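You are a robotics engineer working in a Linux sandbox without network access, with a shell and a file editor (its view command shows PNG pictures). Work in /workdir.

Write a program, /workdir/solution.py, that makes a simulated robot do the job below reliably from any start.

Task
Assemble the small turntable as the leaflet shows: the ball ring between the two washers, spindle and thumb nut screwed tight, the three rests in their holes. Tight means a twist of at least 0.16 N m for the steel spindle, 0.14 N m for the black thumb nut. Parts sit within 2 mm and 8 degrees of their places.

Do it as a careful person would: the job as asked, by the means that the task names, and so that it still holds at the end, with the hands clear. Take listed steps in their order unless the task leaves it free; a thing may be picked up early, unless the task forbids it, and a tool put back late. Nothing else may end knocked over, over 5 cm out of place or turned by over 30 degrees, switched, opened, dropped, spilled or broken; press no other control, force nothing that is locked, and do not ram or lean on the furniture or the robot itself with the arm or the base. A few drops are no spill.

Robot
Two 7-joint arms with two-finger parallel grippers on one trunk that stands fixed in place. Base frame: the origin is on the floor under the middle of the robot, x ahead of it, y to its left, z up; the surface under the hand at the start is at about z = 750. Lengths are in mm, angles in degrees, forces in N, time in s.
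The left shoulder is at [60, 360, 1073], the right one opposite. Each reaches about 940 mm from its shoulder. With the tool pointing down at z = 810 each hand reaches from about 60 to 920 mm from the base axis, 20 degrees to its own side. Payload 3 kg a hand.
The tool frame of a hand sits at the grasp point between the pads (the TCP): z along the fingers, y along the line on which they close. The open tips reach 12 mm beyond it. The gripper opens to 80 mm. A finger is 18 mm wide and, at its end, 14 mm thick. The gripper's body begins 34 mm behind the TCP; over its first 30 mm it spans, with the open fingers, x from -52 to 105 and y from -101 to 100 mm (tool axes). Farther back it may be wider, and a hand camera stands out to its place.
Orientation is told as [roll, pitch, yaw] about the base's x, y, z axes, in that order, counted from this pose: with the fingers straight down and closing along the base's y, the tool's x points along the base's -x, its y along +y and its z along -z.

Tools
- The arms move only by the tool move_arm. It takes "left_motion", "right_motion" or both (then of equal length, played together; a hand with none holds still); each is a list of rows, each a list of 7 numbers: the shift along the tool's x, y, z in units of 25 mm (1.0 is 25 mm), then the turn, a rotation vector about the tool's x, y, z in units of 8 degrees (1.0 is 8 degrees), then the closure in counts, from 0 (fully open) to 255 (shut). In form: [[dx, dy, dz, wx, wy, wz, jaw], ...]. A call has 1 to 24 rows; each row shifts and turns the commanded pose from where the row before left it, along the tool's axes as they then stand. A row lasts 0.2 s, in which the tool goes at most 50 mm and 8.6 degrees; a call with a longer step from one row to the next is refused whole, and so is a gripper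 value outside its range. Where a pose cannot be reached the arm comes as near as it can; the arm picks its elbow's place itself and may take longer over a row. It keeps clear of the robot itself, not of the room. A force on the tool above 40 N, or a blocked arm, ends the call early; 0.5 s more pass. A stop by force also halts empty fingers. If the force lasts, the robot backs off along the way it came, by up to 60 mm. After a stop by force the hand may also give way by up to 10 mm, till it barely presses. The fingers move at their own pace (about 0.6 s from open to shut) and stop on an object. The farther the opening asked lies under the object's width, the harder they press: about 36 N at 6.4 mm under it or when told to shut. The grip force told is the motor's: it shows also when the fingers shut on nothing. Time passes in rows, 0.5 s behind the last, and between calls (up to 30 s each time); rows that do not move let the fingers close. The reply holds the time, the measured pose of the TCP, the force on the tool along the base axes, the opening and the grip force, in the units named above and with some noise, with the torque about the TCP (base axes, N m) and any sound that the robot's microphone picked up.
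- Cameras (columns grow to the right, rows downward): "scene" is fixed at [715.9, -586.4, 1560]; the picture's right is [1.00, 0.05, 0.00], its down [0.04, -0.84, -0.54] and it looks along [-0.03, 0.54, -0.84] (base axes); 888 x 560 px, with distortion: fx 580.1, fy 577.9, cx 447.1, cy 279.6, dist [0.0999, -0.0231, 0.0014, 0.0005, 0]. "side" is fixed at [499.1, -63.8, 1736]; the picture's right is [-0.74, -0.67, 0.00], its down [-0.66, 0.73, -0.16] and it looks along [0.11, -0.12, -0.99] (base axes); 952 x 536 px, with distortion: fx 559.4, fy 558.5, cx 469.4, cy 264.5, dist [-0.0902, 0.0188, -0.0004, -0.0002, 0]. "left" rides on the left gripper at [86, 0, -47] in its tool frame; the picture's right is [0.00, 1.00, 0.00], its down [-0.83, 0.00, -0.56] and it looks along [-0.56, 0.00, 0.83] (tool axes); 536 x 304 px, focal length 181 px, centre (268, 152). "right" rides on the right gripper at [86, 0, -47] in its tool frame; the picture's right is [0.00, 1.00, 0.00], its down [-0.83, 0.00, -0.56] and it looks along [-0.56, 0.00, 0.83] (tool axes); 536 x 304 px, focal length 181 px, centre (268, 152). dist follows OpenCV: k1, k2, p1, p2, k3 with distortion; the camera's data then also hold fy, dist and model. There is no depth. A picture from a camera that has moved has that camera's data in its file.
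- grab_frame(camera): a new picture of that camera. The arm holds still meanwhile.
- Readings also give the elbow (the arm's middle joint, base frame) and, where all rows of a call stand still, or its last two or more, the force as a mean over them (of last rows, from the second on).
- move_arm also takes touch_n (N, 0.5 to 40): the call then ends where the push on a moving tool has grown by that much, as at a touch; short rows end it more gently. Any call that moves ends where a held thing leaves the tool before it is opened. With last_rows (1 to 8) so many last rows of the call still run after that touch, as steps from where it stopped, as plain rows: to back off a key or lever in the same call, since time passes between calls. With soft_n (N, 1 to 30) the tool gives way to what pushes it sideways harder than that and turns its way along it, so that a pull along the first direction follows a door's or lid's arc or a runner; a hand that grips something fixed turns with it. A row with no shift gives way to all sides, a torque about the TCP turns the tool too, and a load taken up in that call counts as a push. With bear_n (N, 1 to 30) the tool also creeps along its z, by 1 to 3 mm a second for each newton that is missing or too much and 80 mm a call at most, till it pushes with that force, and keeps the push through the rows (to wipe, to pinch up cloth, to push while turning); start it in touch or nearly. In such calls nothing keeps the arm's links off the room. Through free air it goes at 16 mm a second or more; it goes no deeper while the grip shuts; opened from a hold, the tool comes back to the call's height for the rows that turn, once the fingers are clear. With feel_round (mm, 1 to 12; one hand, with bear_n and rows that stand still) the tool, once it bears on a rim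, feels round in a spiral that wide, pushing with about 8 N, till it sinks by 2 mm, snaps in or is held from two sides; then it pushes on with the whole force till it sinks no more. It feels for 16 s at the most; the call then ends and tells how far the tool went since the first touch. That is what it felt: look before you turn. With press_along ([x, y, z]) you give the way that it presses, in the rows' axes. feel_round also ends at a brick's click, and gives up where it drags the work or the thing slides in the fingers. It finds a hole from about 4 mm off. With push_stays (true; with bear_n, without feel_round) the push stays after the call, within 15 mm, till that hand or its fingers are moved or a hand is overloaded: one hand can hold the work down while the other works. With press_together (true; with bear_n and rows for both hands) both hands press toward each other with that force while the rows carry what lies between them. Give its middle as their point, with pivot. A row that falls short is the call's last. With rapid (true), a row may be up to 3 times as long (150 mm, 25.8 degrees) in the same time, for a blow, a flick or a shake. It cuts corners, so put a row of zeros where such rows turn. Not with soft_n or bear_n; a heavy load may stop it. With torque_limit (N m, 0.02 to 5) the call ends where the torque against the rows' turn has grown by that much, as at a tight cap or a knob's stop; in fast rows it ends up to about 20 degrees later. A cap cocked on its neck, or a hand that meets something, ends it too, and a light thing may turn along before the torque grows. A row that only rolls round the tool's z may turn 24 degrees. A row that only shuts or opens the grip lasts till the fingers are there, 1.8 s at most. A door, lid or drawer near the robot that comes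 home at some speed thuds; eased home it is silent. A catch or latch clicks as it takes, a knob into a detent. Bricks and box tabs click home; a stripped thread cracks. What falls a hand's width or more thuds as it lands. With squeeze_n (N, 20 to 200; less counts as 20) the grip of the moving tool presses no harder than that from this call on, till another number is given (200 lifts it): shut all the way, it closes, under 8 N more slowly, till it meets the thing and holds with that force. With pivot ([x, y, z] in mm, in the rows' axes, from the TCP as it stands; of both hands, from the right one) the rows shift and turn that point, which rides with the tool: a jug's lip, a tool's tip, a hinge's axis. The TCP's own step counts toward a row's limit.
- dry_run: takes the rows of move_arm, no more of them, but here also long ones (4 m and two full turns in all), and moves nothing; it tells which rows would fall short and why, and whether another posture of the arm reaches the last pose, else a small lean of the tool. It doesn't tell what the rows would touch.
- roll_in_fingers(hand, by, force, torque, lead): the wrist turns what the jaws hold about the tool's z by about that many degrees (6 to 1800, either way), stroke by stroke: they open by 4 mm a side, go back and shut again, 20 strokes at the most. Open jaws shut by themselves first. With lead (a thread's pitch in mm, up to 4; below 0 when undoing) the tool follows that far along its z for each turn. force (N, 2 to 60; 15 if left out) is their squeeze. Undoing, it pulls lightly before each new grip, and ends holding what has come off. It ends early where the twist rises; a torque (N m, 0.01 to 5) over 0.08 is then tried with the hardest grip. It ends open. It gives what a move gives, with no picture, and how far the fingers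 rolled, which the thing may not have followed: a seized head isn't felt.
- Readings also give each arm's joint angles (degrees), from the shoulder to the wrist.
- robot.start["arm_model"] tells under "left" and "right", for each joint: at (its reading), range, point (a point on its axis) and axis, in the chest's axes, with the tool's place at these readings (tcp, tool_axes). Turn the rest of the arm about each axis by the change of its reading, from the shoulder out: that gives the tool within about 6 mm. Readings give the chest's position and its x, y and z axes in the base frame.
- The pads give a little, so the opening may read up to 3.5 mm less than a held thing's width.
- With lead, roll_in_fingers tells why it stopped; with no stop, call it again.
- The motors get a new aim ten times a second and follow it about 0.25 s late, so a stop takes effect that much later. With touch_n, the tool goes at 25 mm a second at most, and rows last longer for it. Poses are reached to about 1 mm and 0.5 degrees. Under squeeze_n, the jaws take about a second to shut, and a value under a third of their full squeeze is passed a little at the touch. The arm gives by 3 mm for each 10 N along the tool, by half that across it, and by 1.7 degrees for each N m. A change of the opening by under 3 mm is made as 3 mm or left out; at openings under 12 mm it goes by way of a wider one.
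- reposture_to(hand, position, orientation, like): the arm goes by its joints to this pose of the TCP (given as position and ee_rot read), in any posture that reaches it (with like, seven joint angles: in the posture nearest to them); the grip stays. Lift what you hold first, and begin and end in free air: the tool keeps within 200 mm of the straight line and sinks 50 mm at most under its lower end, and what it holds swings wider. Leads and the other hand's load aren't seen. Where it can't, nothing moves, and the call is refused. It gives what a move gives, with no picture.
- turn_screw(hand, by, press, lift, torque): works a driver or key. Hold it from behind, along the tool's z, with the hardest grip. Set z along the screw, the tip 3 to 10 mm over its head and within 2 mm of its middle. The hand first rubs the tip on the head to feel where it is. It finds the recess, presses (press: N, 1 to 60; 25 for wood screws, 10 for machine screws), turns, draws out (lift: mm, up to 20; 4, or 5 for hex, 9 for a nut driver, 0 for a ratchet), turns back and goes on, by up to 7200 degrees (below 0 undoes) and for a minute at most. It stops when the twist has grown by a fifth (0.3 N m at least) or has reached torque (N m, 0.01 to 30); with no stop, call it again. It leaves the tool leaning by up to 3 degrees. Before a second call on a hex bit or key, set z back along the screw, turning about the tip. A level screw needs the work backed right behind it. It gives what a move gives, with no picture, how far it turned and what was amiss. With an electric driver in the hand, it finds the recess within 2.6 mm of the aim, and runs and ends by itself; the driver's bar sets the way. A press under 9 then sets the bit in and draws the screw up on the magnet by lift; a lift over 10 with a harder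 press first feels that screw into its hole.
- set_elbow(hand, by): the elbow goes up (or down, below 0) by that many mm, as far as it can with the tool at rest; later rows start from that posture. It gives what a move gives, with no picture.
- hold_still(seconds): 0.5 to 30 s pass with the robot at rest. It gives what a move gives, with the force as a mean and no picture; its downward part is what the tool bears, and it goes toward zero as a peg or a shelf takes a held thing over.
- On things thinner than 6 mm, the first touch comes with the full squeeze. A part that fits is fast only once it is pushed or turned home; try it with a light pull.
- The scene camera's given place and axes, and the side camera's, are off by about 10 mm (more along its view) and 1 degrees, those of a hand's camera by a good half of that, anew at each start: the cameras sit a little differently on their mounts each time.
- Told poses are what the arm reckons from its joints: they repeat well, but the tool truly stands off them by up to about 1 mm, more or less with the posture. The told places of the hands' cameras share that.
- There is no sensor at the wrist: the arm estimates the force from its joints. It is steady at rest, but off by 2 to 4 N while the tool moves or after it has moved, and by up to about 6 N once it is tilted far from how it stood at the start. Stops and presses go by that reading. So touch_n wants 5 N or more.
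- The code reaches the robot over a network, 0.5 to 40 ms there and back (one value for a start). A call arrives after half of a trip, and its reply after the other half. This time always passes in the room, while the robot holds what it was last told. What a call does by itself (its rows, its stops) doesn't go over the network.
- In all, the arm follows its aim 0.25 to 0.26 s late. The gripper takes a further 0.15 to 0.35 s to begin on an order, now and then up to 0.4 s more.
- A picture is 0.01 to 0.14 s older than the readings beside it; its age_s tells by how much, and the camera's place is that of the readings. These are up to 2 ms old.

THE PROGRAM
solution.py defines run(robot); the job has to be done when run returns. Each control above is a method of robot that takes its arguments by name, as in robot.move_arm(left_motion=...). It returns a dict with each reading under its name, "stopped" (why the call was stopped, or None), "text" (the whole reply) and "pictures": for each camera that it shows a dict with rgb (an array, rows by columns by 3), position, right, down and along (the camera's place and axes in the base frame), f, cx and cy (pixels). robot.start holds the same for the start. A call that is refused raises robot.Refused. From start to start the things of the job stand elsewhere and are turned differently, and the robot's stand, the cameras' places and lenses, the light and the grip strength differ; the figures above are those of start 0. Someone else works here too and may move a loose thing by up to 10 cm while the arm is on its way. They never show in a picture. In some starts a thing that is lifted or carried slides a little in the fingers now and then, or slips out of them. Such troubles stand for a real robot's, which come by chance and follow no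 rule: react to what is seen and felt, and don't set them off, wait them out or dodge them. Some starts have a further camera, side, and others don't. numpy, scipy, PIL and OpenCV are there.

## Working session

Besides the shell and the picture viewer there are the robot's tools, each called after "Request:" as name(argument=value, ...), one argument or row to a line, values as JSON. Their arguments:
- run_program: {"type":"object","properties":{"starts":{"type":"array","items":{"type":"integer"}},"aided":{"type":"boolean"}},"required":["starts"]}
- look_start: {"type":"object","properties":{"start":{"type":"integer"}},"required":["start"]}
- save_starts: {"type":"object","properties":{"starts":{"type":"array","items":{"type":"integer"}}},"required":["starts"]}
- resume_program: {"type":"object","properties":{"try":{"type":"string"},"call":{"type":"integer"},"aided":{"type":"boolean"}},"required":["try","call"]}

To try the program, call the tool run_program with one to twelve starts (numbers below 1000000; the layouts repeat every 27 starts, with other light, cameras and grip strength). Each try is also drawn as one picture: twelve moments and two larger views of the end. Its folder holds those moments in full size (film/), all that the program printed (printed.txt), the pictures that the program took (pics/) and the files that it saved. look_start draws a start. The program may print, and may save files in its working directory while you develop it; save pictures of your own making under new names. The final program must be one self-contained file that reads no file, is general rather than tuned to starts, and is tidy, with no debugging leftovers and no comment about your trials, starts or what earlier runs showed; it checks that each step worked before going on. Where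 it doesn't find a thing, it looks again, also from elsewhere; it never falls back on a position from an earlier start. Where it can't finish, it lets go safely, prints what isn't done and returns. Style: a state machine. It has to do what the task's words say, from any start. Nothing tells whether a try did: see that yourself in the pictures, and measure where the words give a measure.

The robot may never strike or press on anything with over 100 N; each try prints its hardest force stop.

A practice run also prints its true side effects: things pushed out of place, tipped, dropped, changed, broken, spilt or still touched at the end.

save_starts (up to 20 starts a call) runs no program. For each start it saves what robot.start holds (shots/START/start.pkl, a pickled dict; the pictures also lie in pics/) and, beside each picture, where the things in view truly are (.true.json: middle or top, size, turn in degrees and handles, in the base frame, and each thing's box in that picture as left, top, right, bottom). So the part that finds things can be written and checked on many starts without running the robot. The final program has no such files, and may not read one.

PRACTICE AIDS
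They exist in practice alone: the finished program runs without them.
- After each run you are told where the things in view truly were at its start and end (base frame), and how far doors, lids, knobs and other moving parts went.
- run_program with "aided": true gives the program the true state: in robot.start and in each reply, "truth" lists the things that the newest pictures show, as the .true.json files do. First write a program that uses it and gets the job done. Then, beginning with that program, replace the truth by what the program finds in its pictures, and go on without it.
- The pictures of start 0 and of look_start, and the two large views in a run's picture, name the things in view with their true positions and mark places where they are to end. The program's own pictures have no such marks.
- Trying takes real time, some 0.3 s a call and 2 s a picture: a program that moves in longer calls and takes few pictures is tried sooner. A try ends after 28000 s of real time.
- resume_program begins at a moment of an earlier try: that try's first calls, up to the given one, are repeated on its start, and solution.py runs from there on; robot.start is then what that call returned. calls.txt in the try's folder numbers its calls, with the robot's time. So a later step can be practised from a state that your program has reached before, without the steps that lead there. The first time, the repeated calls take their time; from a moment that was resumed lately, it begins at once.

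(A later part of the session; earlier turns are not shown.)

```bash
cd /workdir && cat src/c_vision.py src/d_search.py
```

```text
# --------------------------------------------------------------------------- seeing

LENS_PLACE = np.array([86.0, 0.0, -47.0])
LENS_AXES = np.array([[0, 1, 0], [-0.8264, 0, -0.5631], [-0.5631, 0, 0.8264]]).T
HERE = np.zeros((1, 3))

Outline = namedtuple("Outline", "points pixels normals cues share")
Marks = namedtuple("Marks", "points pixels normals")
Sighting = namedtuple("Sighting", "place axis quality")


def box_corners(x, y, z):
    return np.array([(a, b, c) for a in x for b in y for c in z], float)


def frame_about(axis):
    """A rotation that takes the vertical to this axis."""
    side = unit(np.cross([0.0, 1.0, 0.0] if abs(axis[1]) < 0.9 else [1.0, 0.0, 0.0], axis))
    return np.column_stack([side, np.cross(axis, side), axis])


def sample(image, pixels, interpolation=cv2.INTER_LINEAR):
    pixels = pixels.astype(np.float32)
    return cv2.remap(image, pixels[..., 0], pixels[..., 1], interpolation,
                     borderMode=cv2.BORDER_REPLICATE)


class View:
    """One picture, with the means to project places into it."""

    def __init__(self, picture, tool=None, mount=None):
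        rgb = np.asarray(picture["rgb"])
        self.focal = np.array([picture["f"], picture.get("fy", picture["f"])], np.float32)
        self.centre = np.array([picture["cx"] - 0.5, picture["cy"] - 0.5], np.float32)
        if picture.get("dist") is not None:
            matrix = np.diag([*self.focal, 1.0])
            matrix[:2, 2] = self.centre
            rgb = cv2.undistort(rgb, matrix, np.asarray(picture["dist"], float))
        self.rgb = cv2.GaussianBlur(rgb.astype(np.float32), (0, 0), 0.6)
        red, green, blue = np.moveaxis(np.log(self.rgb + 12), 2, 0)
        self.tones = np.dstack([np.log(self.rgb.mean(2) + 12), blue - red, red - green])
        self.clear = cv2.erode((rgb.max(2) > 0).astype(np.uint8), np.ones((3, 3), np.uint8))
        self.clear[:3] = self.clear[-3:] = self.clear[:, :3] = self.clear[:, -3:] = 0
        self.told = (np.asarray(picture["position"], float),
                     np.column_stack([picture["right"], picture["down"], picture["along"]]))
        self.tool = tool
        self.mount = mount

    @property
    def error(self):
        """How far from its true place this view may put a thing on the table."""
        if self.tool is None:
            return 45.0
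        return 10.0 if self.mount.any() else 25.0

    def lens(self, mount=None):
        """The camera's place and axes; a hand's camera is corrected by its mount's error."""
        if self.tool is None:
            return self.told
        mount = self.mount if mount is None else mount
        place, axes = self.tool
        return place + axes @ (LENS_PLACE + mount[:3]), axes @ turn(mount[3:]) @ LENS_AXES

    def project(self, points, mount=None):
        place, axes = self.lens(mount)
        return self.flatten((points - place) @ axes)

    def flatten(self, local):
        return local[..., :2] / np.maximum(local[..., 2:], 1.0) * self.focal + self.centre

    def shows(self, pixels):
        return sample(self.clear, np.clip(pixels, -9, 4000), cv2.INTER_NEAREST) > 0

    def cover(self, points):
        """Rule out the part of the picture behind a convex body."""
        hull = cv2.convexHull(np.clip(self.project(points), -4000, 4000).astype(np.int32))
        cv2.fillConvexPoly(self.clear, hull, 0)
        cv2.polylines(self.clear, [hull], True, 0, 3)

    def cover_fingers(self, opening):
        place, axes = self.tool
        for side in (-1, 1):
            tip = box_corners((-10, 10), side * (opening / 2 + np.array([0, 15])), (-10, 12))
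            root = box_corners((-12, 12), side * (opening / 2 + np.array([2, 28])), (-40, -16))
            self.cover(place + np.vstack([tip, root]) @ axes.T)

    def cover_shape(self, shape, place, axis=UP):
        rim = np.array([heading(angle) for angle in range(0, 360, 15)])
        for solid in shape.solids:
            ends = [rim * (solid.radius + 1) + z * UP for z in (solid.bottom, solid.top)]
            self.cover(place + np.vstack(ends) @ frame_about(axis).T)

    def contrast(self, pixels, normals, cues, gap):
        """How well the picture shows each edge point's cue: 1 at best."""
        inside = sample(self.tones, pixels - gap * normals)
        outside = sample(self.tones, pixels + gap * normals)
        step = inside - outside
        result = np.einsum("...i,...i", step, cues[..., :3])
        free, line = cues[..., 3], cues[..., 4]
        if free.any():
            size = np.minimum(2.5 * np.sqrt(np.einsum("...i,...i", step, step)), 1)
            result = np.where(free, np.maximum(result, free * size), result)
        if line.any():
            dip = np.minimum(inside[..., 0], outside[..., 0]) - sample(self.tones, pixels)[..., 0]
            result = np.where(line, 9 * dip, result)
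        return np.clip(result, -0.5, 1.0)


def outline(shape, view, place, axis=UP, spacing=2.0, most=72):
    """Points on the shape's edges that the shape itself does not hide from this view."""
    frame = frame_about(axis)
    eye = (view.lens()[0] - place) @ frame
    pixel = np.linalg.norm(eye) / view.focal[0]
    pieces = []
    for circle in shape.circles:
        count = int(np.clip(2 * np.pi * circle.radius / (pixel * spacing), 8, most))
        angles = np.arange(count) * 2 * np.pi / count
        out = np.column_stack([np.cos(angles), np.sin(angles), np.zeros(count)])
        points = out * circle.radius + circle.z * UP
        facing = np.sum(unit(eye - points) * out, 1)
        keep = {"all": facing < 2, "far": facing < 0, "near": facing > 0.1}[circle.arc]
        pieces.append(np.hstack([points, np.cross(UP, out), out, [circle.cue] * count])[keep])
    for wall in shape.walls:
        distance = np.hypot(eye[0], eye[1])
        if distance < 2 * wall.radius:
            continue
        length = (wall.top - wall.bottom) * distance / np.linalg.norm(eye)
        heights = np.linspace(wall.bottom, wall.top, int(np.clip(length / pixel / spacing, 2, 24)))
        for side in (-1, 1):
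            out = heading(np.degrees(np.arctan2(eye[1], eye[0])
                                     + side * np.arccos(wall.radius / distance)))
            pieces.append(np.array([[*(out * wall.radius + z * UP), *UP, *out, *wall.cue]
                                    for z in heights]))
    points, along, out, cues = np.hsplit(np.vstack(pieces), (3, 6, 9))
    rays = points[:, None] + unit(eye - points)[:, None] * np.arange(1.5, 90, 1.5)[:, None]
    radius, z = np.hypot(rays[..., 0], rays[..., 1]), rays[..., 2]
    seen = np.ones(len(points), bool)
    for solid in shape.solids:
        bore = solid.bore + 0.8 if solid.bore else -1
        seen &= ~((radius > bore) & (radius < solid.radius - 0.8)
                  & (z > solid.bottom + 0.8) & (z < solid.top - 0.8)).any(1)
    points, along, out = (v[seen] @ frame.T for v in (points, along, out))
    pixels = view.project(place + points)
    normals = unit(view.project(place + points + 0.2 * along) - pixels)[:, ::-1] * [1, -1]
    outward = np.sum((view.project(place + points + 0.2 * out) - pixels) * normals, 1)
    share = float(view.shows(pixels[None]).mean()) if len(pixels) else 0.0
    return Outline(points, pixels, normals * np.where(outward < 0, -1, 1)[:, None],
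                   cues[seen].astype(np.float32), share)


def match(shape, view, place, shifts, axis=UP, step=1.0, most=40, least_share=0.4):
    """The shape's match with the picture at each shift from a place; NaN where out of sight."""
    lens, axes = view.lens()
    depth = (place - lens) @ axes[:, 2]
    edge = outline(shape, view, place, axis, 2.5, most)
    if depth < 30 or not len(edge.points):
        return np.full(len(shifts), np.nan)
    local = ((place + edge.points - lens) @ axes).astype(np.float32)
    pixels = view.flatten(local[None] + (shifts @ axes).astype(np.float32)[:, None])
    gap = np.float32(max(1.4, 0.8 * step * view.focal[0] / depth))
    shown = view.shows(pixels)
    total = np.sum(view.contrast(pixels, edge.normals.astype(np.float32), edge.cues, gap) * shown, 1)
    count = shown.sum(1)
    score = total / np.maximum(count, 0.7 * len(local))
    return np.where(count >= least_share * len(local), score, np.nan)


def square_grid(reach, step):
    line = np.arange(-round(reach / step), round(reach / step) + 1) * float(step)
    x, y = np.meshgrid(line, line, indexing="ij")
    return np.column_stack([x.ravel(), y.ravel(), np.zeros(x.size)])


def match_map(shape, view, corner, cells, step, axis=UP, tile=25):
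    """The match of a shape over a grid of cells that begins at a corner."""
    scores = np.full((cells[0] + tile, cells[1] + tile), np.nan, np.float32)
    shifts = square_grid(tile // 2 * step, step)
    for i in range(0, cells[0], tile):
        for j in range(0, cells[1], tile):
            middle = corner + np.array([i + tile // 2, j + tile // 2, 0]) * step
            if view.shows(view.project(middle + shifts[None, ::12])).any():
                found = match(shape, view, middle, shifts, axis, step, most=24)
                scores[i:i + tile, j:j + tile] = found.reshape(tile, tile)
    return scores[:cells[0], :cells[1]]


def peaks(scores, window, count):
    """The indices of the highest local maxima, the best first."""
    scores = np.nan_to_num(scores, nan=-1.0)
    found = np.argwhere((scores == maximum_filter(scores, window)) & (scores > 0))
    return sorted(map(tuple, found), key=lambda index: -scores[index])[:count]


def mark_edges(shape, view, place, axis, reach):
    """Find each outline point's edge within so many pixels; also tell how many were sought."""
    edge = outline(shape, view, place, axis)
    if not edge.share:
        return Marks(np.zeros((0, 3)), np.zeros((0, 2)), np.zeros((0, 2))), 0
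    shown = view.shows(edge.pixels[None])[0]
    points, pixels, normals, cues = (values[shown] for values in edge[:4])
    offsets = np.arange(-reach - 1.25, reach + 1.26, 0.25)
    track = pixels[:, None] + normals[:, None] * offsets[:, None]
    colours = sample(view.rgb, track, cv2.INTER_CUBIC)
    grey = colours.mean(2)
    slope = np.linalg.norm(colours[:, 6:-2] - colours[:, 2:-6], axis=2)
    dip = grey[:, 8:] + grey[:, :-8] - 2 * grey[:, 4:-4]
    strength = np.where(cues[:, 4:], dip, slope)
    agrees = view.contrast(track[:, 4:-4], normals[:, None], cues[:, None], 1.5) > 0.2
    before, here, after = strength[:, :-2], strength[:, 1:-1], strength[:, 2:]
    offsets = offsets[5:-5]
    merit = here * ((here >= before) & (here > after) & agrees[:, 1:-1])
    merit *= 1 - 0.5 * (offsets / reach) ** 2
    rows, best = np.arange(len(points)), merit.argmax(1)
    before, here, after = before[rows, best], here[rows, best], after[rows, best]
    shift = offsets[best] + 0.125 * (before - after) / np.minimum(before - 2 * here + after, -1e-6)
    good = merit[rows, best] > 3
    return Marks(points[good], (pixels + normals * shift[:, None])[good], normals[good]), len(rows)


def misses(view, marks, points, mount=None):
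    """By how many pixels these points miss their marked edges."""
    return np.sum((view.project(points, mount) - marks.pixels) * marks.normals, 1)


def solve(residuals, start, prior, spread, scale):
    """Robust least squares, with a prior value and spread for each unknown."""
    values = np.array(start, float)
    pull = np.diag(1 / np.asarray(spread, float) ** 2)
    for _ in range(4):
        miss = residuals(values)
        slopes = np.column_stack([(residuals(values + 0.01 * e) - miss) / 0.01
                                  for e in np.eye(len(values))])
        weighted = slopes.T / (1 + (miss / scale) ** 2) ** 2
        values -= np.linalg.solve(weighted @ slopes + pull, weighted @ miss + pull @ (values - prior))
    return values


def fit(shape, views, place, axis=UP, shift=(20, 20, 0), tilt=0.0, along=np.eye(3)):
    """Refine a shape's pose. shift gives the spread allowed along each of the axes `along`,
    tilt the spread of its turn about their x and y."""
    spread = np.maximum([*shift, *np.broadcast_to(tilt, 2)], 1e-3)
    values = np.zeros(5)

    def pose(v):
        return place + along @ v[:3], turn(along[:, :2] @ v[3:])

    for reach in (3.0, 2.0, 1.5):
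        origin, turned = pose(values)
        marked, sought = zip(*(mark_edges(shape, view, origin, turned @ axis, reach)
                               for view in views))
        if sum(len(marks.points) for marks in marked) < 8:
            return Sighting(origin, turned @ axis, 0.0)

        def residuals(v):
            middle, rotation = pose(v)
            return np.concatenate([misses(view, marks, middle + marks.points @ turned @ rotation.T)
                                   for view, marks in zip(views, marked)])

        values = solve(residuals, values, 0, spread, reach / 2)
    origin, turned = pose(values)
    agreeing = np.sum(abs(residuals(values)) < 0.7)
    return Sighting(origin, turned @ axis, float(agreeing / sum(sought)))


def find(shape, view, near, reach, axis=UP, step=1.0, least_share=0.4):
    """The best sighting of a shape within reach of a place at the same height, and its match."""
    shifts = square_grid(reach, step)
    scores = match(shape, view, near, shifts, axis, step, least_share=least_share)
    if np.isnan(scores).all():
        return Sighting(near, axis, 0.0), 0.0
    sighting = fit(shape, [view], near + shifts[np.nanargmax(scores)], axis)
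    score = match(shape, view, sighting.place, HERE, axis, least_share=least_share)
    return sighting, float(np.nan_to_num(score[0]))


def calibrate(mount, shape, views, places):
    """Fit a hand camera's mount error, in place, to views of one thing that stood still.

    Returns the thing's place and the worst view's share of edge points that agree."""
    height = places[0][2]
    values = np.array([*mount, *np.mean(places, 0)[:2]])
    prior = np.array([0.0] * 6 + [*values[6:]])
    for reach, scale in ((3.0, 30.0), (3.0, 3.0), (3.0, 1.5), (2.0, 1.0), (1.5, 0.7)):
        marked = [mark_edges(shape, view, place, UP, reach) for view, place in zip(views, places)]

        def each_view(v):
            return [misses(view, marks, at_height(v[6:], height) + marks.points, v[:6])
                    for view, (marks, _) in zip(views, marked)]

        values = solve(lambda v: np.concatenate(each_view(v)), values, prior,
                       [2.0] * 3 + [0.25] * 3 + [100.0] * 2, scale)
        mount[:] = values[:6]
        places = [at_height(values[6:], height)] * len(views)
    shares = [np.sum(abs(miss) < 0.8) / max(sought, 1)
              for miss, (_, sought) in zip(each_view(values), marked)]
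    return places[0], float(min(shares))


# --------------------------------------------------------------------------- searching the table

Area = namedtuple("Area", "corner cells")
CELL = 3.0
WORKSPACE = Area(np.array([150.0, -900.0, 0.0]), (300, 550))


def area_round(place, reach):
    return Area(at_height(place, 0) - [reach, reach, 0], (int(2 * reach / CELL),) * 2)


def chart(shape, view, area, z, axis=UP):
    """The match of a shape in each cell of an area."""
    return np.nan_to_num(match_map(shape, view, at_height(area.corner, z), area.cells, CELL, axis))


def cell_place(area, index, z):
    return at_height(area.corner + CELL * np.array([*index, 0]), z)


def agree(votes):
    """Rank (view, place, score) votes by their support from all views, the best first.

    Of the votes for one thing, that of the most exact view comes first."""
    ranked = []
    for view, place, score in votes:
        support = {}
        for other, where, weight in votes:
            if apart(place, where) < max(view.error, other.error):
                support[other] = max(support.get(other, 0), weight ** 2)
        if score ** 2 > 0.3 * max(support.values()):
            ranked.append((sum(support.values()) * (1 + 1 / view.error + score / 50), place))
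    return sorted(ranked, key=lambda entry: -entry[0])


def search(shape, views, area, z, taken=()):
    """Likely places of an upright shape, away from the (place, radius) spots that are taken."""
    votes = []
    for view in views:
        scores = chart(shape, view, area, z)
        found = [(view, cell_place(area, index, z), float(scores[index]))
                 for index in peaks(scores, 9, 40)]
        votes += [vote for vote in found
                  if all(apart(vote[1], place) > radius for place, radius in taken)][:6]
    return agree(votes)


def holder_places(middle, yaw):
    return [at_height(middle + turn(yaw * UP) @ [x, y, 0], TABLE_Z + z) for _, x, y, z in HOLDER]


def search_holder(views, area):
    """The holder's middle and turn, from the pattern of the parts on it; None if not seen."""
    votes, yaws = [], {}
    for view in views:
        charts = {kind: np.pad(maximum_filter(chart(SHAPES[kind], view, area, TABLE_Z + z), 3), 40)
                  for kind, z in {(kind, z) for kind, _, _, z in HOLDER}}
        best = (0.0,)
        for yaw in range(0, 360, 3):
            total = 0
            for (kind, *_), place in zip(HOLDER, holder_places(np.zeros(3), yaw)):
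                i, j = 40 + np.round(place[:2] / CELL).astype(int)
                total = total + charts[kind][i:i + area.cells[0], j:j + area.cells[1]]
            index = np.unravel_index(total.argmax(), total.shape)
            best = max(best, (float(total[index]) / len(HOLDER), index, yaw))
        if best[0] > 0.4:
            votes.append((view, cell_place(area, best[1], TABLE_Z), best[0]))
            yaws[tuple(votes[-1][1])] = best[2]
    for _, middle in agree(votes):
        return middle, yaws[tuple(middle)]
    return None


def leaflet_sheet(middle, yaw, across, upward):
    """Points on the leaflet, by their shares of its width from the middle and of its height."""
    local = np.column_stack([across, upward, upward]) * LEAFLET_SIZE
    return middle + local @ turn(yaw * UP).T


def search_leaflet(views, foot):
    """The middle of the leaflet's lower edge and its turn; None if it is not seen."""
    line = np.linspace(0.04, 0.96, 12)
    ones = np.ones_like(line)
    across = np.concatenate([line - 0.5, line - 0.5, -ones / 2, ones / 2])
    upward = np.concatenate([0 * ones, ones, line, line])
    best = (0.35, None)
    for yaw in bearing(foot) - 90 + np.arange(-90, 91, 3):
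        shifts = np.array([(u, n, 0) for u in range(-300, 301, 10) for n in range(80, 400, 8)])
        middles = foot + shifts @ turn(yaw * UP).T
        total, count = 0, 0
        for view in views:
            inside, outside = (
                view.project(middles[:, None] + leaflet_sheet(
                    0, yaw, across * size, 0.5 + (upward - 0.5) * size)) for size in (0.96, 1.04))
            step = sample(view.tones, inside) - sample(view.tones, outside)
            shown = view.shows(inside) & view.shows(outside)
            paler = np.maximum(step[..., 1] * GREY.blue, step[..., 0] * -DARK.bright)
            total, count = total + np.sum(np.clip(paler, -0.5, 1) * shown, 1), count + shown.sum(1)
        scores = total / np.maximum(count, 0.5 * len(views) * len(across))
        if scores.max() > best[0]:
            best = (scores.max(), (middles[scores.argmax()], yaw))
    dev_note("leaflet", best)  # DEV
    return best[1]


# --------------------------------------------------------------------------- hunting a stray part

Guess = namedtuple("Guess", "score middle axis")


def attitudes(kind):
    """Axes in which a part may come to lie."""
    size = max(SHAPES[kind].height, 2 * SHAPES[kind].radius)
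    for tilt in LEVEL_TILTS[kind] + LEANING_TILTS[kind]:
        count = 1 + int(size / 2.4 * np.sin(np.radians(tilt)))
        for toward in np.linspace(0, 360, count, endpoint=False):
            yield tilted(tilt, toward)


def lower_end(kind, middle, axis):
    return middle - SHAPES[kind].height / 2 * axis


def first_guesses(kind, views, area, z):
    """Where single views suggest a part in some attitude, on a surface near this height."""
    for axis in attitudes(kind):
        shape = looks(kind, axis)
        lift = shape.height / 2 * abs(axis[2]) + min(shape.radius, 20) * np.hypot(*axis[:2])
        level = lower_end(kind, (z + lift) * UP, axis)[2]
        for view in views:
            scores = chart(shape, view, area, level, axis)
            for index in peaks(scores, 9, 6):
                middle = cell_place(area, index, level) + shape.height / 2 * axis
                yield Guess(scores[index], middle, axis)


def settle(kind, views, guess, swing, reach, step):
    """The guess, shifted and swung to where it matches best in all views together."""
    line = np.arange(-reach, reach + 0.1, step)
    shifts = box_corners(line, line, line)
    swings = np.arange(-swing, swing + 1, 10)
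    found = []
    for vector in box_corners(swings, swings, [0]):
        axis = turn(frame_about(guess.axis) @ vector) @ guess.axis
        shape, place = looks(kind, axis), lower_end(kind, guess.middle, axis)
        scores = np.mean([np.nan_to_num(match(shape, view, place, shifts, axis, step, most=24),
                                        nan=0.4) for view in views], 0)
        found.append(Guess(scores.max(), guess.middle + shifts[scores.argmax()], axis))
    return max(found, key=lambda entry: entry.score)


def best_apart(guesses, count, taken):
    """The best guesses that differ from each other and lie on none of the places taken."""
    kept = []
    for guess in sorted(guesses, key=lambda entry: -entry.score):
        alike = any(np.linalg.norm(guess.middle - other.middle) < 10
                    and guess.axis @ other.axis > 0.8 for other in kept)
        if len(kept) < count and not alike and all(
                np.linalg.norm(guess.middle - place) > 12 for place in taken):
            kept.append(guess)
    return kept


def exact_pose(kind, views, guess):
    """Fit a guess to the views. The tilts of a part lying level count as the likelier ones."""
    shape = looks(kind, guess.axis)
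    free = fit(shape, views, lower_end(kind, guess.middle, guess.axis), guess.axis, (9, 9, 9), 15,
               frame_about(guess.axis))
    oddness, tilt = min((abs(tilt - tilt_of(free.axis)), tilt) for tilt in LEVEL_TILTS[kind])
    axis = tilted(tilt, bearing(free.axis))
    start = settle(kind, views, guess._replace(axis=axis), 0, 4, 1)
    level = fit(shape, views, lower_end(kind, start.middle, axis), axis, (9, 9, 9))
    return max(level._replace(quality=level.quality * start.score),
               free._replace(quality=free.quality * guess.score * (0.9 - oddness / 400)),
               key=lambda sighting: sighting.quality)


def hunt(kind, views, grounds, taken):
    """The likeliest sighting of a part in any attitude on these (area, height) grounds."""
    guesses = [guess for ground in grounds
               for guess in best_apart(first_guesses(kind, views, *ground), 30, taken)]
    guesses = [settle(kind, views, guess, 0, 15, 3) for guess in guesses]
    guesses = [settle(kind, views, guess, 20, 4.5, 1.5) for guess in best_apart(guesses, 8, taken)]
    found = [exact_pose(kind, views, guess) for guess in best_apart(guesses, 8, taken)]
    dev_note("hunt", [(f.place, tilt_of(f.axis), f.quality) for f in sorted(found, key=lambda e: -e.quality)[:5]])  # DEV
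    return max(found, key=lambda sighting: sighting.quality, default=Sighting(HERE[0], UP, 0.0))
```

```bash
cd /workdir && cat src/e_hand.py src/f_plan.py
```

```text
# --------------------------------------------------------------------------- moving a hand

# A pose of the tool: its yaw about the vertical, and its lean about the line on which the
# fingers close. With a lean above zero the fingers point forward, away from the camera.
Pose = namedtuple("Pose", "place yaw lean")

TOOL_DOWN = np.diag([-1.0, 1.0, -1.0])
FULL_OPENING = 80.0
ROW_SHIFT, ROW_TURN, MOST_ROWS = 25.0, 8.0, 24
WRIST_BEHIND, WRIST_ASIDE, WRIST_REACH = 207.0, 88.0, 706.0


class Blocked(Exception):
    """A move through what should be free air did not arrive."""


class Dropped(Exception):
    """The held part has left the fingers."""


def tool_axes(yaw, lean):
    return turn(yaw * UP) @ turn([0, -lean, 0]) @ TOOL_DOWN


def raised(pose, by):
    return pose._replace(place=pose.place + by * UP)


def nearest_angle(angle, to):
    return to + (angle - to + 180) % 360 - 180


class Hand:
    """One arm with its gripper and camera. Both hands share one dict of the newest readings."""

    def __init__(self, robot, side, readings):
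        self.robot, self.side, self.readings = robot, side, readings
        self.sense = 1 if side == "right" else -1
        self.shoulder = (np.array(readings["chest position"])
                         + robot.start["arm_model"][side]["point"][0])
        self.mount = np.zeros(6)
        self.jaw = 255 * (1 - min(self.width, FULL_OPENING) / FULL_OPENING)

    @property
    def place(self):
        return np.array(self.readings[f"{self.side}_position"], float)

    @property
    def axes(self):
        angles = self.readings[f"{self.side}_ee_rot"]
        return Rotation.from_euler("xyz", angles, degrees=True).as_matrix() @ TOOL_DOWN

    @property
    def width(self):
        return float(self.readings[f"{self.side}_gripper_width"])

    @property
    def pose(self):
        """The present pose; the last joint tells how far round the yaw has gone."""
        axes = self.axes
        yaw = bearing(axes[:, 1]) - 90
        wound = self.azimuth(self.place) - self.sense * self.readings[f"{self.side}_joint angles"][6]
        lean = np.degrees(np.arctan2(axes[:, 2] @ heading(yaw), -axes[2, 2]))
        return Pose(self.place, nearest_angle(yaw, wound), lean)

    def azimuth(self, place):
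        return bearing(place - self.shoulder)

    def within_turn(self, pose):
        """The same pose with its yaw counted as the last joint has to go; None past its ends."""
        middle = self.azimuth(pose.place) + 45 * self.sense
        yaw = nearest_angle(pose.yaw, middle)
        return pose._replace(yaw=yaw) if abs(yaw - middle) <= 150 else None

    def spare_reach(self, pose):
        along = tool_axes(pose.yaw, pose.lean)[:, 2]
        flange = pose.place - WRIST_BEHIND * along - self.shoulder
        wrist = flange - WRIST_ASIDE * unit(flange - (flange @ along) * along)
        return WRIST_REACH - float(np.linalg.norm(wrist))

    def drawn_in(self, pose):
        """The pose, moved toward the shoulder till it is within reach."""
        while self.spare_reach(pose) < 0:
            pose = pose._replace(place=pose.place - 5 * heading(self.azimuth(pose.place)))
        return pose

    def command(self, name, **arguments):
        reply = getattr(self.robot, name)(**arguments)
        self.readings.update(reply)
        return reply

    def play(self, rows, **options):
        """Run rows of shift and turn; tell whether all of them ran."""
        rows = [[*map(float, row), self.jaw] for row in rows]
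        for first in range(0, len(rows), MOST_ROWS):
            motion = {f"{self.side}_motion": rows[first:first + MOST_ROWS]}
            stopped = self.command("move_arm", **motion, **options)["stopped"]
            if stopped and "left the tool" in stopped:
                raise Dropped
            if stopped:
                return False
        return True

    def rows_to(self, goal, shares):
        start, place, axes, rows = self.pose, self.place, self.axes, []
        for share in shares:
            step = Pose(*(a + share * (b - a) for a, b in zip(start, goal)))
            next_axes = tool_axes(step.yaw, step.lean)
            swing = Rotation.from_matrix(axes.T @ next_axes).as_rotvec(degrees=True)
            rows.append([*((step.place - place) @ axes / ROW_SHIFT), *(swing / ROW_TURN)])
            place, axes = step.place, next_axes
        return rows

    def move(self, goal, stride=45.0):
        """Go straight to a pose, easing in and out, and come to rest."""
        start = self.pose
        swing = np.hypot(goal.yaw - start.yaw, goal.lean - start.lean)
        count = 1 + int(1.3 * max(np.linalg.norm(goal.place - start.place) / stride, swing / 7.5))
        even = np.arange(1, count + 1) / count
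        shares = even - 0.25 * np.sin(2 * np.pi * even) / (2 * np.pi)
        arrived = self.play(self.rows_to(goal, shares) + [[0] * 6] * 2)
        if not arrived or np.linalg.norm(self.place - goal.place) > 15:
            raise Blocked(f"the {self.side} hand did not get to {np.round(goal.place)}")

    def centre_on(self, place, within):
        """Trim the TCP's place. The joints stick in very short moves, so each try is a detour."""
        detour = np.array([2.0, 2.0, 2.0])
        for count in range(1, 9):
            if apart(self.place, place) <= within:
                break
            back = at_height(place - self.place, 0) / min(count, 3) - detour
            self.play([[*(shift @ self.axes / ROW_SHIFT), 0, 0, 0]
                       for shift in (detour, back, 0 * UP, 0 * UP)])

    def feel_to(self, goal, force, stride=5.0):
        """Go toward a pose till the tool meets so much force; tell by how much it stays above."""
        count = 1 + int(np.linalg.norm(goal.place - self.place) / stride)
        self.play(self.rows_to(goal, np.arange(1, count + 1) / count), touch_n=force)
        return float(self.place[2] - goal.place[2])

    def feel_down(self, z, force, stride=5.0):
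        """Go straight down till the tool meets so much force; tell by how much it stays above z."""
        depth = self.place[2] - z
        count = 1 + int(abs(depth) / stride)
        self.play([[*(-depth / count * self.axes[2] / ROW_SHIFT), 0, 0, 0]] * count, touch_n=force)
        return float(self.place[2] - z)

    def rise_to(self, z, stride=45.0):
        if z > self.place[2] + 1:
            self.move(raised(self.pose, z - self.place[2]), stride)

    def set_opening(self, opening):
        self.jaw = float(255 * (1 - opening / FULL_OPENING))
        self.play([[0] * 6])

    def view_of(self, picture):
        view = View(picture, (self.place, self.axes), self.mount)
        view.cover_fingers(self.width)
        return view

    def look(self):
        return self.view_of(self.robot.grab_frame(camera=self.side)["pictures"][self.side])


# --------------------------------------------------------------------------- choosing poses

PALM = (((-34, 34), (-102, 102), (-130, -35)), ((30, 108), (-27, 27), (-130, -38)),
        ((-53, -30), (-45, 45), (-130, -34)))
LEAST_GAP, AMPLE_GAP = 1.5, 15.0


def hand_boxes(openings):
    """The palm, the camera and what the fingers sweep between two openings, as boxes in the
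    tool's axes: box, axis, low and high end."""
    boxes = list(PALM)
    for side in (-1, 1):
        for half, thick, z in ((9, 14, (-10, 12)), (11, 27, (-35, -10))):
            boxes.append(((-half, half), sorted(side * (np.array(openings) / 2 + [0, thick])), z))
    return np.array(boxes, float)


def surface(shape, place, axis=UP, spacing=6.0):
    """Points on a shape's walls and top faces."""
    rings = []
    for solid in shape.solids:
        heights = np.linspace(solid.bottom, solid.top, 2 + int((solid.top - solid.bottom) / spacing))
        circles = [(solid.radius, z) for z in heights]
        circles += [(r, solid.top) for r in np.arange(solid.radius - spacing, solid.bore, -spacing)]
        for radius, z in circles:
            angles = np.linspace(0, 2 * np.pi, 8 + int(2 * np.pi * radius / spacing), endpoint=False)
            rings.append(np.column_stack([radius * np.cos(angles), radius * np.sin(angles),
                                          np.full(len(angles), z)]))
    return place + np.vstack(rings) @ frame_about(axis).T


def gaps(pose, openings, points):
    """How far each of the hand's boxes stays from these points and from the table."""
    axes, boxes = tool_axes(pose.yaw, pose.lean), hand_boxes(openings)
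    local = (points - pose.place) @ axes
    outside = np.maximum(boxes[:, None, :, 0] - local, local - boxes[:, None, :, 1])
    nearest = np.linalg.norm(np.maximum(outside, 0), axis=2).min(1, initial=np.inf)
    lowest = (boxes * axes[2][:, None]).min(2).sum(1)
    return np.minimum(nearest, pose.place[2] + lowest - TABLE_Z)


def hang(pose):
    """How far the hand's lowest point lies under the TCP."""
    upward = tool_axes(pose.yaw, pose.lean)[2]
    return -float((hand_boxes((0, FULL_OPENING)) * upward[:, None]).min(2).sum(1).min())


def poses_round(spot, offset, turns, openings, points, most_lift):
    """Poses that bring an offset in the tool's axes to a spot, each with its cost in crowding.

    A pose that does not clear the points is lifted a little, or else left out."""
    points = points[np.linalg.norm(points - spot, axis=1) < 200]
    found = []
    for yaw, lean in turns:
        pose = Pose(spot - tool_axes(yaw, lean) @ offset, yaw, lean)
        for lift in np.arange(0, most_lift + 0.1, 1.0):
            room = gaps(raised(pose, lift), openings, points)
            if room.min() >= LEAST_GAP:
                crowding = np.sum(np.maximum(1 - room / AMPLE_GAP, 0) ** 2)
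                found.append((raised(pose, lift), 10 * crowding + lift))
                break
    return found


def easiest(hand, rated_poses):
    """The pose that this hand takes most easily, and its cost; (None, inf) if it takes none."""
    best = (None, np.inf)
    for pose, cost in rated_poses:
        pose = hand.within_turn(pose)
        if pose is None:
            continue
        spare = min(hand.spare_reach(pose), hand.spare_reach(raised(pose, 100)))
        cost += abs(pose.yaw - hand.azimuth(pose.place)) / 60 + max(0.0, 15 - spare) / 5
        if spare >= 0 and cost < best[1]:
            best = (pose, cost)
    return best
```

```bash
cd /workdir && cat src/g_job.py; cat dev/build.py dev/tap.py
```

```text
# --------------------------------------------------------------------------- the job

# A step: the heights over the table of the part's lower end, where it first meets its
# counterpart and where it ends.
Step = namedtuple("Step", "kind mouth seat")
STEPS = (Step("spindle", 34, 25), Step("washer", 84, 46), Step("ring", 84, 50),
         Step("washer", 84, 56), Step("head", 84, 60), Step("nut", 93.5, 84.3),
         Step("rest", 69, 60), Step("rest", 69, 60), Step("rest", 69, 60))

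# A grip: the part's width, the height on it that the pads take, and how far beyond the TCP.
Grip = namedtuple("Grip", "width height depth")
GRIPS = {"spindle": Grip(20, 41, 0), "washer": Grip(40, 2, 4), "ring": Grip(40, 3, 3),
         "head": Grip(42, 17, 6), "nut": Grip(28, 7, 7), "rest": Grip(16, 25, 0)}
PLAY = 16.0

PITCH = {"spindle": 1.5, "nut": 1.25}
TORQUE = {"spindle": 0.30, "nut": 0.27}
HOLE_CIRCLE = 50.0
YAWS = range(0, 360, 15)
LEANS = (0, 8, -8, 15, -15, 22, -22, 30, -30)


class State(Enum):
    SURVEY = auto()
    PLAN = auto()
    CALIBRATE = auto()
    APPROACH = auto()
    SEARCH = auto()
    GRASP = auto()
    ALIGN = auto()
    SEAT = auto()
    SCREW = auto()
    PRESS = auto()
    INSPECT = auto()
    FINISH = auto()
    GIVE_UP = auto()
    END = auto()


@dataclass(eq=False)
class Part:
    """A loose part: the middle of its lower end and its axis."""

    kind: str
    place: np.ndarray
    axis: np.ndarray = field(default_factory=UP.copy)


Held = namedtuple("Held", "offset axis")


class Job:
    def __init__(self, robot):
        self.robot = robot
        readings = dict(robot.start)
        self.hands = [Hand(robot, side, readings) for side in ("right", "left")]
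        self.hand = None
        self.foot = None
        self.holder = None
        self.loose = []
        self.done = 0
        self.part = None
        self.pick = None
        self.held = None
        self.goal = None
        self.head_turn = 0.0
        self.filled = []
        self.hole = None
        self.visits = Counter()
        self.trouble = ""

    def run(self, state=State.SURVEY):
        handlers = {State.SURVEY: self.survey, State.PLAN: self.plan,
                    State.CALIBRATE: self.calibrate, State.APPROACH: self.approach,
                    State.SEARCH: self.search, State.GRASP: self.grasp, State.ALIGN: self.align,
                    State.SEAT: self.seat, State.SCREW: self.screw, State.INSPECT: self.inspect,
                    State.PRESS: self.press, State.FINISH: self.finish, State.GIVE_UP: self.give_up}
        while state is not State.END:
            self.visits[self.done, state] += 1
            if self.visits[self.done, state] > 4:
                state = self.fail(f"{state.name.lower()} was tried too often")
            dev_state(self, state)  # DEV
            try:
                state = handlers[state]()
            except Dropped:
                dev_note("DROPPED", self.hand.place, str(self.hand.readings["stopped"]), [l for l in self.hand.readings["text"].split("\n") if "sound" in l or "hear" in l])  # DEV
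                self.held = None
                self.part.place = at_height(self.hand.place, self.part.place[2])
                self.hand.set_opening(FULL_OPENING)
                state = State.SEARCH

    def fail(self, trouble):
        self.trouble = trouble
        return State.GIVE_UP

    # ---- what is known

    @property
    def step(self):
        return STEPS[self.done]

    def stack(self, count=None):
        """The shape of the foot with the parts that are on it, but for the rests."""
        steps = [step for step in STEPS[:self.done if count is None else count] if step.kind != "rest"]
        headed = any(step.kind == "head" for step in steps)
        shape = FOOT.hidden() if headed else FOOT
        for step in steps:
            part = SHAPES[step.kind].on_any_ground() if step.kind == "head" else SHAPES[step.kind].hidden()
            shape += part.raised(step.seat)
        return shape

    def hole_place(self, hole, turned=None):
        angle = (self.head_turn if turned is None else turned) + 120 * hole
        return self.foot + HOLE_CIRCLE * heading(angle) + STEPS[-1].seat * UP

    def target(self):
        """Where the lower end of this step's part is to end."""
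        if self.step.kind == "rest":
            return self.hole_place(self.hole)
        return self.foot + self.step.seat * UP

    def obstacles(self, without=None):
        points = [surface(self.stack(), self.foot)]
        points += [surface(REST, self.hole_place(hole)) for hole in self.filled]
        points += [surface(SHAPES[part.kind], part.place, part.axis)
                   for part in self.loose if part is not without]
        if self.holder:
            middle, yaw = self.holder
            top = square_grid(108, 6)
            top = top[abs(top[:, 0]) <= 68] + HOLDER_TOP * UP
            points.append(middle + top @ turn(yaw * UP).T)
        return np.vstack(points)

    # ---- moves

    def engage(self, hand):
        """Make this the working hand, and park the other one."""
        if hand is self.hand:
            return
        self.hand = hand
        self.park(next(other for other in self.hands if other is not hand))

    def park(self, hand):
        home = hand.shoulder + [390, -60 * hand.sense, 0]
        hand.rise_to(1000)
        hand.move(Pose(at_height(home, 1070), 0, 0))

    def travel(self, goal):
        """Go to a pose over everything that stands on the table."""
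        hand = self.hand
        start = hand.pose
        below = max(hang(start), hang(goal))
        if self.held:
            below = max(below, np.linalg.norm(self.held.offset))
        clear = max(self.obstacles()[:, 2].max(), TABLE_Z + 75) + below + 18
        hand.rise_to(clear)
        hand.move(raised(goal, max(clear - goal.place[2], 0)))
        if clear > goal.place[2] or np.linalg.norm(hand.place - goal.place) > 2:
            hand.move(goal)

    def view_from(self, spot, swing, back, aside, z):
        """Look at a spot from so far back and aside, with the hand swung round by so much."""
        hand = self.hand
        yaw = hand.azimuth(spot) + swing * hand.sense
        place = at_height(spot, z) - back * heading(yaw) + aside * heading(yaw + 90)
        self.travel(hand.drawn_in(Pose(place, yaw, 0)))
        return hand.look()

    def see_stack(self, view, reach=20, count=None):
        sighting, score = find(self.stack(count), view, self.foot, reach, 1.5, least_share=0.2)
        dev_note("stack", sighting.place - self.foot, sighting.quality, score)  # DEV
        if sighting.quality < 0.5 or score < 0.25:
            return False
        self.foot = sighting.place
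        return True

    def see_holes(self, view):
        """Find how the head is turned, by its open holes and by the rests in the others."""
        angles = np.arange(0, 360, 2)
        here = np.zeros((1, 3))
        places = [self.hole_place(0, self.head_turn + angle) for angle in angles]
        empty = np.nan_to_num([match(HOLE, view, p, here)[0] for p in places], nan=0.3)
        taken = np.nan_to_num([match(REST, view, p, here)[0] for p in places], nan=0.3) if self.filled else empty
        total = sum(np.roll(taken if hole in self.filled else empty, -60 * hole) for hole in range(3))
        best = angles[np.argmax(total + 0.1 * np.cos(np.radians(angles)))]
        dev_note("holes", best, total.max(), np.sort(total)[-30])  # DEV
        self.head_turn += best

    # ---- states

    def survey(self):
        pictures = self.robot.start["pictures"]
        views = [hand.view_of(pictures[hand.side]) for hand in self.hands]
        views += [View(pictures[name]) for name in ("scene", "side") if name in pictures]
        self.foot = search(FOOT, views, WORKSPACE, TABLE_Z)[0][1]
        self.engage(min(self.hands, key=lambda hand: apart(hand.shoulder, self.foot) - 100 * hand.sense))
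        self.calibrate()
        views += [self.view_from(self.foot, swing, 170, 0, 1000) for swing in (-30, 30)]
        area = area_round(self.foot, 450)
        self.holder = search_holder(views, area)
        self.loose = [Part(kind, place) for (kind, *_), place in zip(HOLDER, holder_places(*self.holder))]
        for kind, shape in (("head", HEAD_FROM_AFAR), ("nut", NUT)):
            taken = [(self.foot, 75)] + [(part.place, SHAPES[part.kind].radius + 12) for part in self.loose]
            self.loose.append(Part(kind, search(shape, views, area, TABLE_Z, taken)[0][1]))
        return State.PLAN

    def calibrate(self):
        shape, views, places = self.stack(), [], []
        z = max(shape.height, 75) + TABLE_Z + 45
        for swing, aside in ((-70, 40), (10, -50), (90, 50), (170, -30)):
            view = self.view_from(self.foot, swing, 35, aside, z)
            sighting, score = find(shape, view, places[-1] if places else self.foot, 50, 2)
            dev_note("cal", sighting.place, sighting.quality, score)  # DEV
            views.append(view)
            places.append(sighting.place)
        self.foot, share = calibrate(self.hand.mount, shape, views, places)
        dev_note("mount", self.hand.mount, self.foot, share)  # DEV
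        return State.PLAN

    def place_poses(self, offset, lean, yaws=YAWS):
        """Rated poses that hold a part with this offset at its target."""
        step, width = self.step, GRIPS[self.step.kind].width
        spot = self.target() + (step.mouth - step.seat if step.kind in PITCH else 0) * UP
        return poses_round(spot, offset, [(yaw, lean) for yaw in yaws], (width - 2, width + PLAY),
                           self.obstacles(self.part), 14 if step.kind in ("washer", "ring") else 0)

    def plan(self):
        if self.done == len(STEPS):
            return State.FINISH
        kind = self.step.kind
        grip = GRIPS[kind]
        self.part = part = next(part for part in self.loose if part.kind == kind)
        if kind == "rest":
            free = [hole for hole in range(3) if hole not in self.filled]
            self.hole = max(free, key=lambda hole: apart(self.hole_place(hole), self.hands[0].shoulder))
        points, options = self.obstacles(), []
        for lean in LEANS:
            picks = poses_round(part.place + grip.height * part.axis, grip.depth * UP,
                                [(yaw, lean) for yaw in YAWS], [grip.width + PLAY] * 2, points, 5)
            offset = grip.depth * UP - grip.height * tool_axes(0, lean)[2]
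            places = self.place_poses(offset, lean)
            for hand in self.hands:
                pick, cost = easiest(hand, picks)
                cost += easiest(hand, places)[1] + abs(lean) / 2 + 4 * (hand is not self.hand)
                options.append((cost, hand, pick))
            if min(option[0] for option in options) < abs(lean) / 2:
                break
        cost, hand, self.pick = min(options, key=lambda option: option[0])
        dev_note("plan", hand.side, self.pick, cost)  # DEV
        if cost == np.inf:
            return self.fail(f"no hand can take the {kind} to its place")
        self.engage(hand)
        return State.APPROACH if hand.mount.any() else State.CALIBRATE

    def approach(self):
        part, hand = self.part, self.hand
        self.travel(raised(self.pick, 50))
        hand.set_opening(GRIPS[part.kind].width + PLAY)
        sighting, score = find(SHAPES[part.kind], hand.look(), part.place, 20)
        shift = sighting.place - part.place
        dev_note("part", shift, sighting.quality, score)  # DEV
        if sighting.quality < 0.5 or score < 0.45:
            return State.SEARCH
        part.place = sighting.place
        self.pick = self.pick._replace(place=self.pick.place + shift)
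        return State.GRASP if np.linalg.norm(shift) < 8 else State.PLAN

    def search(self):
        part = self.part
        views = [self.view_from(part.place, swing, 80, 0, 960) for swing in (-40, 40)]
        taken = [(self.foot, 70)] + [(other.place, SHAPES[other.kind].radius + 5)
                                     for other in self.loose if other is not part]
        shape = HEAD_FROM_AFAR if part.kind == "head" else SHAPES[part.kind]
        found = search(shape, views, area_round(part.place, 150), part.place[2], taken)
        dev_note("truth", dev_truth([part.kind]))  # DEV
        dev_note("search", found[:4])  # DEV
        if not found or found[0][0] < 0.6:
            return self.fail(f"the {part.kind} is not to be found")
        part.place = found[0][1]
        return State.PLAN

    def grasp(self):
        part, hand, grip = self.part, self.hand, GRIPS[self.part.kind]
        hand.move(raised(self.pick, 25))
        hand.centre_on(self.pick.place, 0.6)
        short = hand.feel_down(self.pick.place[2], 8)
        if short > 2:
            return State.APPROACH
        hand.set_opening(0)
        dev_note("grasp", short, hand.place - self.pick.place, hand.width, hand.readings[f"{hand.side}_gripper_force"])  # DEV
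        if not -4 < hand.width - grip.width < 2:
            hand.set_opening(grip.width + PLAY)
            return State.APPROACH
        self.held = Held((part.place - hand.place) @ hand.axes * [1, 0, 1], unit(part.axis @ hand.axes * [1, 0, 1]))
        self.see_held(hand.look())  # DEV
        hand.move(raised(hand.pose, 15), stride=6)
        return State.ALIGN

    def see_held(self, view):
        hand, shape = self.hand, IN_THE_AIR[self.part.kind]
        place, axis = hand.place + hand.axes @ self.held.offset, hand.axes @ self.held.axis
        drops = np.arange(-3, 20, 0.5)
        scores = match(shape, view, place, -drops[:, None] * UP, axis, least_share=0)
        slide = drops[np.argmax(scores + 0.1 * (abs(drops) < 1))]
        start = place - slide * UP
        slid = fit(shape, view, start, axis, (0, 0, 5))
        free = fit(shape, view, start, axis, (5, 0.5, 5), (0.5, 5), hand.axes)
        dev_note("held", slid.place[2] - place[2], slid.quality, scores.max(), scores[abs(drops - slide) > 2.5].max(), "free", (free.place - slid.place) @ hand.axes, np.degrees((free.axis - axis) @ hand.axes), free.quality)  # DEV
        if abs(slid.place[2] - place[2]) > 1.5:
            self.held = self.held._replace(offset=(slid.place - hand.place) @ hand.axes)
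        view.cover_shape(shape, slid.place, axis)

    def align(self):
        hand, step = self.hand, self.step
        lean = np.degrees(np.arctan2(-self.held.axis[0], -self.held.axis[2]))
        pose, _ = easiest(hand, self.place_poses(self.held.offset, lean))
        if pose is None:
            return self.fail(f"the {step.kind} cannot be brought to its place")
        axes = tool_axes(pose.yaw, lean)
        hover = pose._replace(place=at_height(self.target(), TABLE_Z + step.mouth + 35) - axes @ self.held.offset)
        if step.kind == "head":
            hover = hand.drawn_in(hover._replace(place=hover.place + 60 * UP + 70 * heading(hover.yaw)))
        self.travel(hover)
        if hand.width < GRIPS[step.kind].width - 5:
            raise Dropped
        view = hand.look()
        self.see_held(view)
        for hole in self.filled:
            view.cover_shape(REST, self.hole_place(hole))
        if not self.see_stack(view):
            return self.fail("stack lost")
        if step.kind == "rest":
            self.see_holes(view)
            sighting = fit(HOLE, view, self.target())
            dev_note("hole", sighting.place - self.target(), sighting.quality, apart(sighting.place, self.foot))  # DEV
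            self.head_turn = bearing(sighting.place - self.foot) - 120 * self.hole
            self.foot = self.foot + sighting.place - self.target()
        self.goal, _ = easiest(hand, self.place_poses(self.held.offset, lean, [pose.yaw]))
        return State.SEAT if self.goal else State.ALIGN

    def seat(self):
        hand, step = self.hand, self.step
        lowest = self.goal.place[2] + tool_axes(*self.goal[1:])[2] @ self.held.offset
        entry = raised(self.goal, TABLE_Z + step.mouth - lowest)
        hand.move(raised(entry, 24))
        if hand.feel_to(raised(entry, 3), 8) < 2:
            hand.centre_on(entry.place, 0.3)
        dev_note("entry", hand.place - entry.place)  # DEV
        beyond = 0 if step.kind in ("washer", "ring") else 3
        short = hand.feel_down(self.goal.place[2] - beyond, 12 if step.kind in ("head", "rest") else 7, 2) - beyond
        dev_note("seat", short, hand.place - self.goal.place, hand.readings[f"{hand.side}_force"], str(hand.readings["stopped"])[:20], [l for l in hand.readings["text"].split("\n") if "sound" in l])  # DEV
        if short > 2 and step.kind in ("head", "rest"):
            return State.ALIGN
        if step.kind not in PITCH or abs(self.goal.lean) > 3:
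            hand.set_opening(GRIPS[step.kind].width + PLAY)
        self.held = None
        if step.kind in ("washer", "ring"):
            return State.PRESS
        return State.SCREW if step.kind in PITCH else State.INSPECT

    def press(self):
        hand, step = self.hand, self.step
        top = self.foot + (step.seat + SHAPES[step.kind].height + 12) * UP
        pose, _ = easiest(hand, [(Pose(top, hand.pose.yaw + side, 0), 0) for side in (-90, 90)])
        hand.rise_to(TABLE_Z + 112, 20)
        hand.move(raised(pose, TABLE_Z + 112 - top[2]))
        hand.set_opening(24)
        hand.centre_on(top, 0.6)
        short = hand.feel_down(top[2] - 2.5, 9, 4) - 2.5
        dev_note("press", short, hand.width, hand.place - top, str(hand.readings["stopped"])[:20])  # DEV
        hand.move(raised(hand.pose, 3))
        hand.set_opening(40)
        return State.INSPECT

    def screw(self):
        hand, kind = self.hand, self.step.kind
        grip = GRIPS[kind]
        if hand.jaw < 255:
            spot = self.foot + (self.step.mouth + grip.height) * UP
            poses = poses_round(spot, grip.depth * UP, [(yaw, 0) for yaw in YAWS], [grip.width + PLAY] * 2, self.obstacles(self.part), 2)
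            pose, _ = easiest(hand, poses)
            self.travel(raised(pose, 40))
            hand.look()
            hand.move(raised(pose, 25))
            hand.centre_on(pose.place, 0.4)
            hand.feel_down(pose.place[2], 8)
        stops = 0
        for _ in range(7):
            text = hand.command("roll_in_fingers", hand=hand.side, by=1800, force=15, torque=TORQUE[kind], lead=PITCH[kind])["text"]
            dev_roll(self, text)  # DEV
            stops += "twist" in text or "too hard" in text
            if stops == 2:
                break
        hand.set_opening(grip.width + PLAY)
        return State.INSPECT

    def inspect(self):
        step = self.step
        self.hand.rise_to(TABLE_Z + 100 + 20, 20)
        view = self.view_from(self.foot, 0, 40, 0, TABLE_Z + 135)
        count = self.done + 1
        self.see_stack(view, count=count)
        if step.kind in ("head", "nut", "rest"):
            if step.kind == "rest":
                self.filled.append(self.hole)
            self.see_holes(view)
        shape = SHAPES[step.kind].on_any_ground() + self.stack().hidden().raised(-step.seat)
        sighting = fit(shape, view, self.target(), shift=(1, 1, 5), tilt=5)
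        dev_note("inspect", sighting.place - self.target(), np.degrees(sighting.axis[:2]), sighting.quality)  # DEV
        self.loose.remove(self.part)
        self.done += 1
        return State.PLAN

    def finish(self):
        self.park(self.hand)
        print("The turntable is assembled.")
        return State.END

    def give_up(self):
        print(f"Not finished: {self.trouble}. Still to fit:", ", ".join(step.kind for step in STEPS[self.done:]))
        return State.END


def run(robot):
    Job(robot).run()
import sys,glob
s='\n\n\n'.join(open(f).read().strip('\n') for f in sorted(glob.glob('/workdir/src/[a-z]_*.py')))+'\n'
if 'final' in sys.argv: s=''.join(l for l in s.splitlines(True) if not l.rstrip().endswith('# DEV'))
else: s+=open('/workdir/dev/tap.py').read()
if 'resume' in sys.argv:
    import pickle,base64
    run=glob.glob(f'/workdir/runs/{sys.argv[2]}*')[0];n=int(sys.argv[3]);st,b=pickle.load(open(run+'/snaps.pkl','rb'))[n]
    s+=f"SNAP = ({st!r}, {base64.b64encode(b)!r}); BASE = {n}\n"
    if len(sys.argv)>4: s+=open(sys.argv[4]).read()
    print(run,st)
compile(s,'solution.py','exec'); open('/workdir/solution.py','w').write(s); print(len(s.splitlines()),'lines')


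import pickle, traceback, time as _time
np.set_printoptions(precision=2, suppress=True, linewidth=200)
class Tap:
    def __init__(s, robot):
        s.r = robot; s.start = robot.start; s.Refused = robot.Refused; s.log = []; s.truth = robot.start.get('truth')
    def __getattr__(s, name):
        def f(**k):
            r = getattr(s.r, name)(**k)
            if r.get('truth'): s.truth = r['truth']; dev_moves(s.truth)
            for l in r['text'].split('\n'):
                if l.startswith(('sound', 'hear')): dev_note('SOUND', l)
            s.log.append((name, k, r)); return r
        return f
SNAP = None; BASE = 0; TAP = None; OUT = []
def _fmt(a):
    if isinstance(a, (float, np.floating)): return f'{a:.2f}'
    if isinstance(a, (tuple, list)): return '(' + ' '.join(map(_fmt, a)) + ')'
    return str(a)
def dev_note(*a): OUT.append('    ' + ' '.join(map(_fmt, a)))
def dev_truth(kinds):
    return ' '.join(f"{t['name'].split()[-1]}{[int(v) for v in t['centre']]}t{t.get('tilt')}" for t in (TAP.truth or []) if t['name'].split()[-1] in kinds)
LAST = {}
def dev_moves(truth):
    for t in truth:
        k = t['name'].split()[-1]
        if k in ('foot', 'holder', 'leaflet', 'head', 'nut'):
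            c = np.array(t['centre'])
            if k in LAST and np.linalg.norm(LAST[k][0] - c) > 6 and abs(LAST[k][0][2] - c[2]) < 2 and c[2] < 770 + 200 * (k == 'leaflet'): dev_note('MOVED', k, LAST[k], c, t['yaw'])
            LAST[k] = (c, t['yaw'])
import io, base64
SNAPS = {}
class _P(pickle.Pickler):
    def persistent_id(s, o):
        if o is TAP: return 'robot'
        if isinstance(o, type) and globals().get(o.__name__) is o and o.__module__ == Job.__module__: return o.__name__
        if isinstance(o, dict) and 'left_position' in o: return 'readings'
class _U(pickle.Unpickler):
    def persistent_load(s, k): return TAP if k == 'robot' else s.readings if k == 'readings' else globals()[k]
def dev_state(job, state):
    b = io.BytesIO(); _P(b).dump(job); SNAPS.setdefault(len(TAP.log) + BASE, (state.name, b.getvalue()))
    k = STEPS[job.done].kind if job.done < 9 else '-'
    OUT.append(f"#{len(TAP.log) + BASE} t{job.hands[0].readings['clock']:.0f} {job.done} {k} {state.name} " + (dev_truth([k, 'foot']) if state.name in ('PLAN', 'GRASP', 'SEAT', 'SEARCH', 'GIVE_UP') else ''))
def dev_roll(job, text):
    if TAP.truth and 'stopped' in text: job.hand.look()
    dev_note('roll', job.hand.place, job.hand.pose.yaw, [l for l in text.split('\n') if 'roll' in l or 'stop' in l], [(t['name'].split()[-1], t['yaw']) for t in TAP.truth or [] if t['name'].split()[-1] in ('foot', job.step.kind) and 'stopped' in text])
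_run = run
def run(robot):
    global TAP
    TAP = Tap(robot); OUT.clear(); LAST.clear(); SNAPS.clear(); dev_moves(TAP.truth or [])
    try:
        if SNAP:
            u = _U(io.BytesIO(base64.b64decode(SNAP[1]))); u.readings = dict(robot.start); job = u.load()
            job.visits.clear(); globals().get('experiment', lambda job: job.run(State[SNAP[0]]))(job)
        else: _run(TAP)
    except Exception: OUT.append(traceback.format_exc()); print(OUT[-1][-600:])
    finally:
        if type(robot).__name__ != 'Replay':
            open('notes.txt', 'w').write('\n'.join(OUT) + '\n')
            pickle.dump(SNAPS, open('snaps.pkl', 'wb'))
            pickle.dump((robot.start, TAP.log), open('log.pkl', 'wb'))
```

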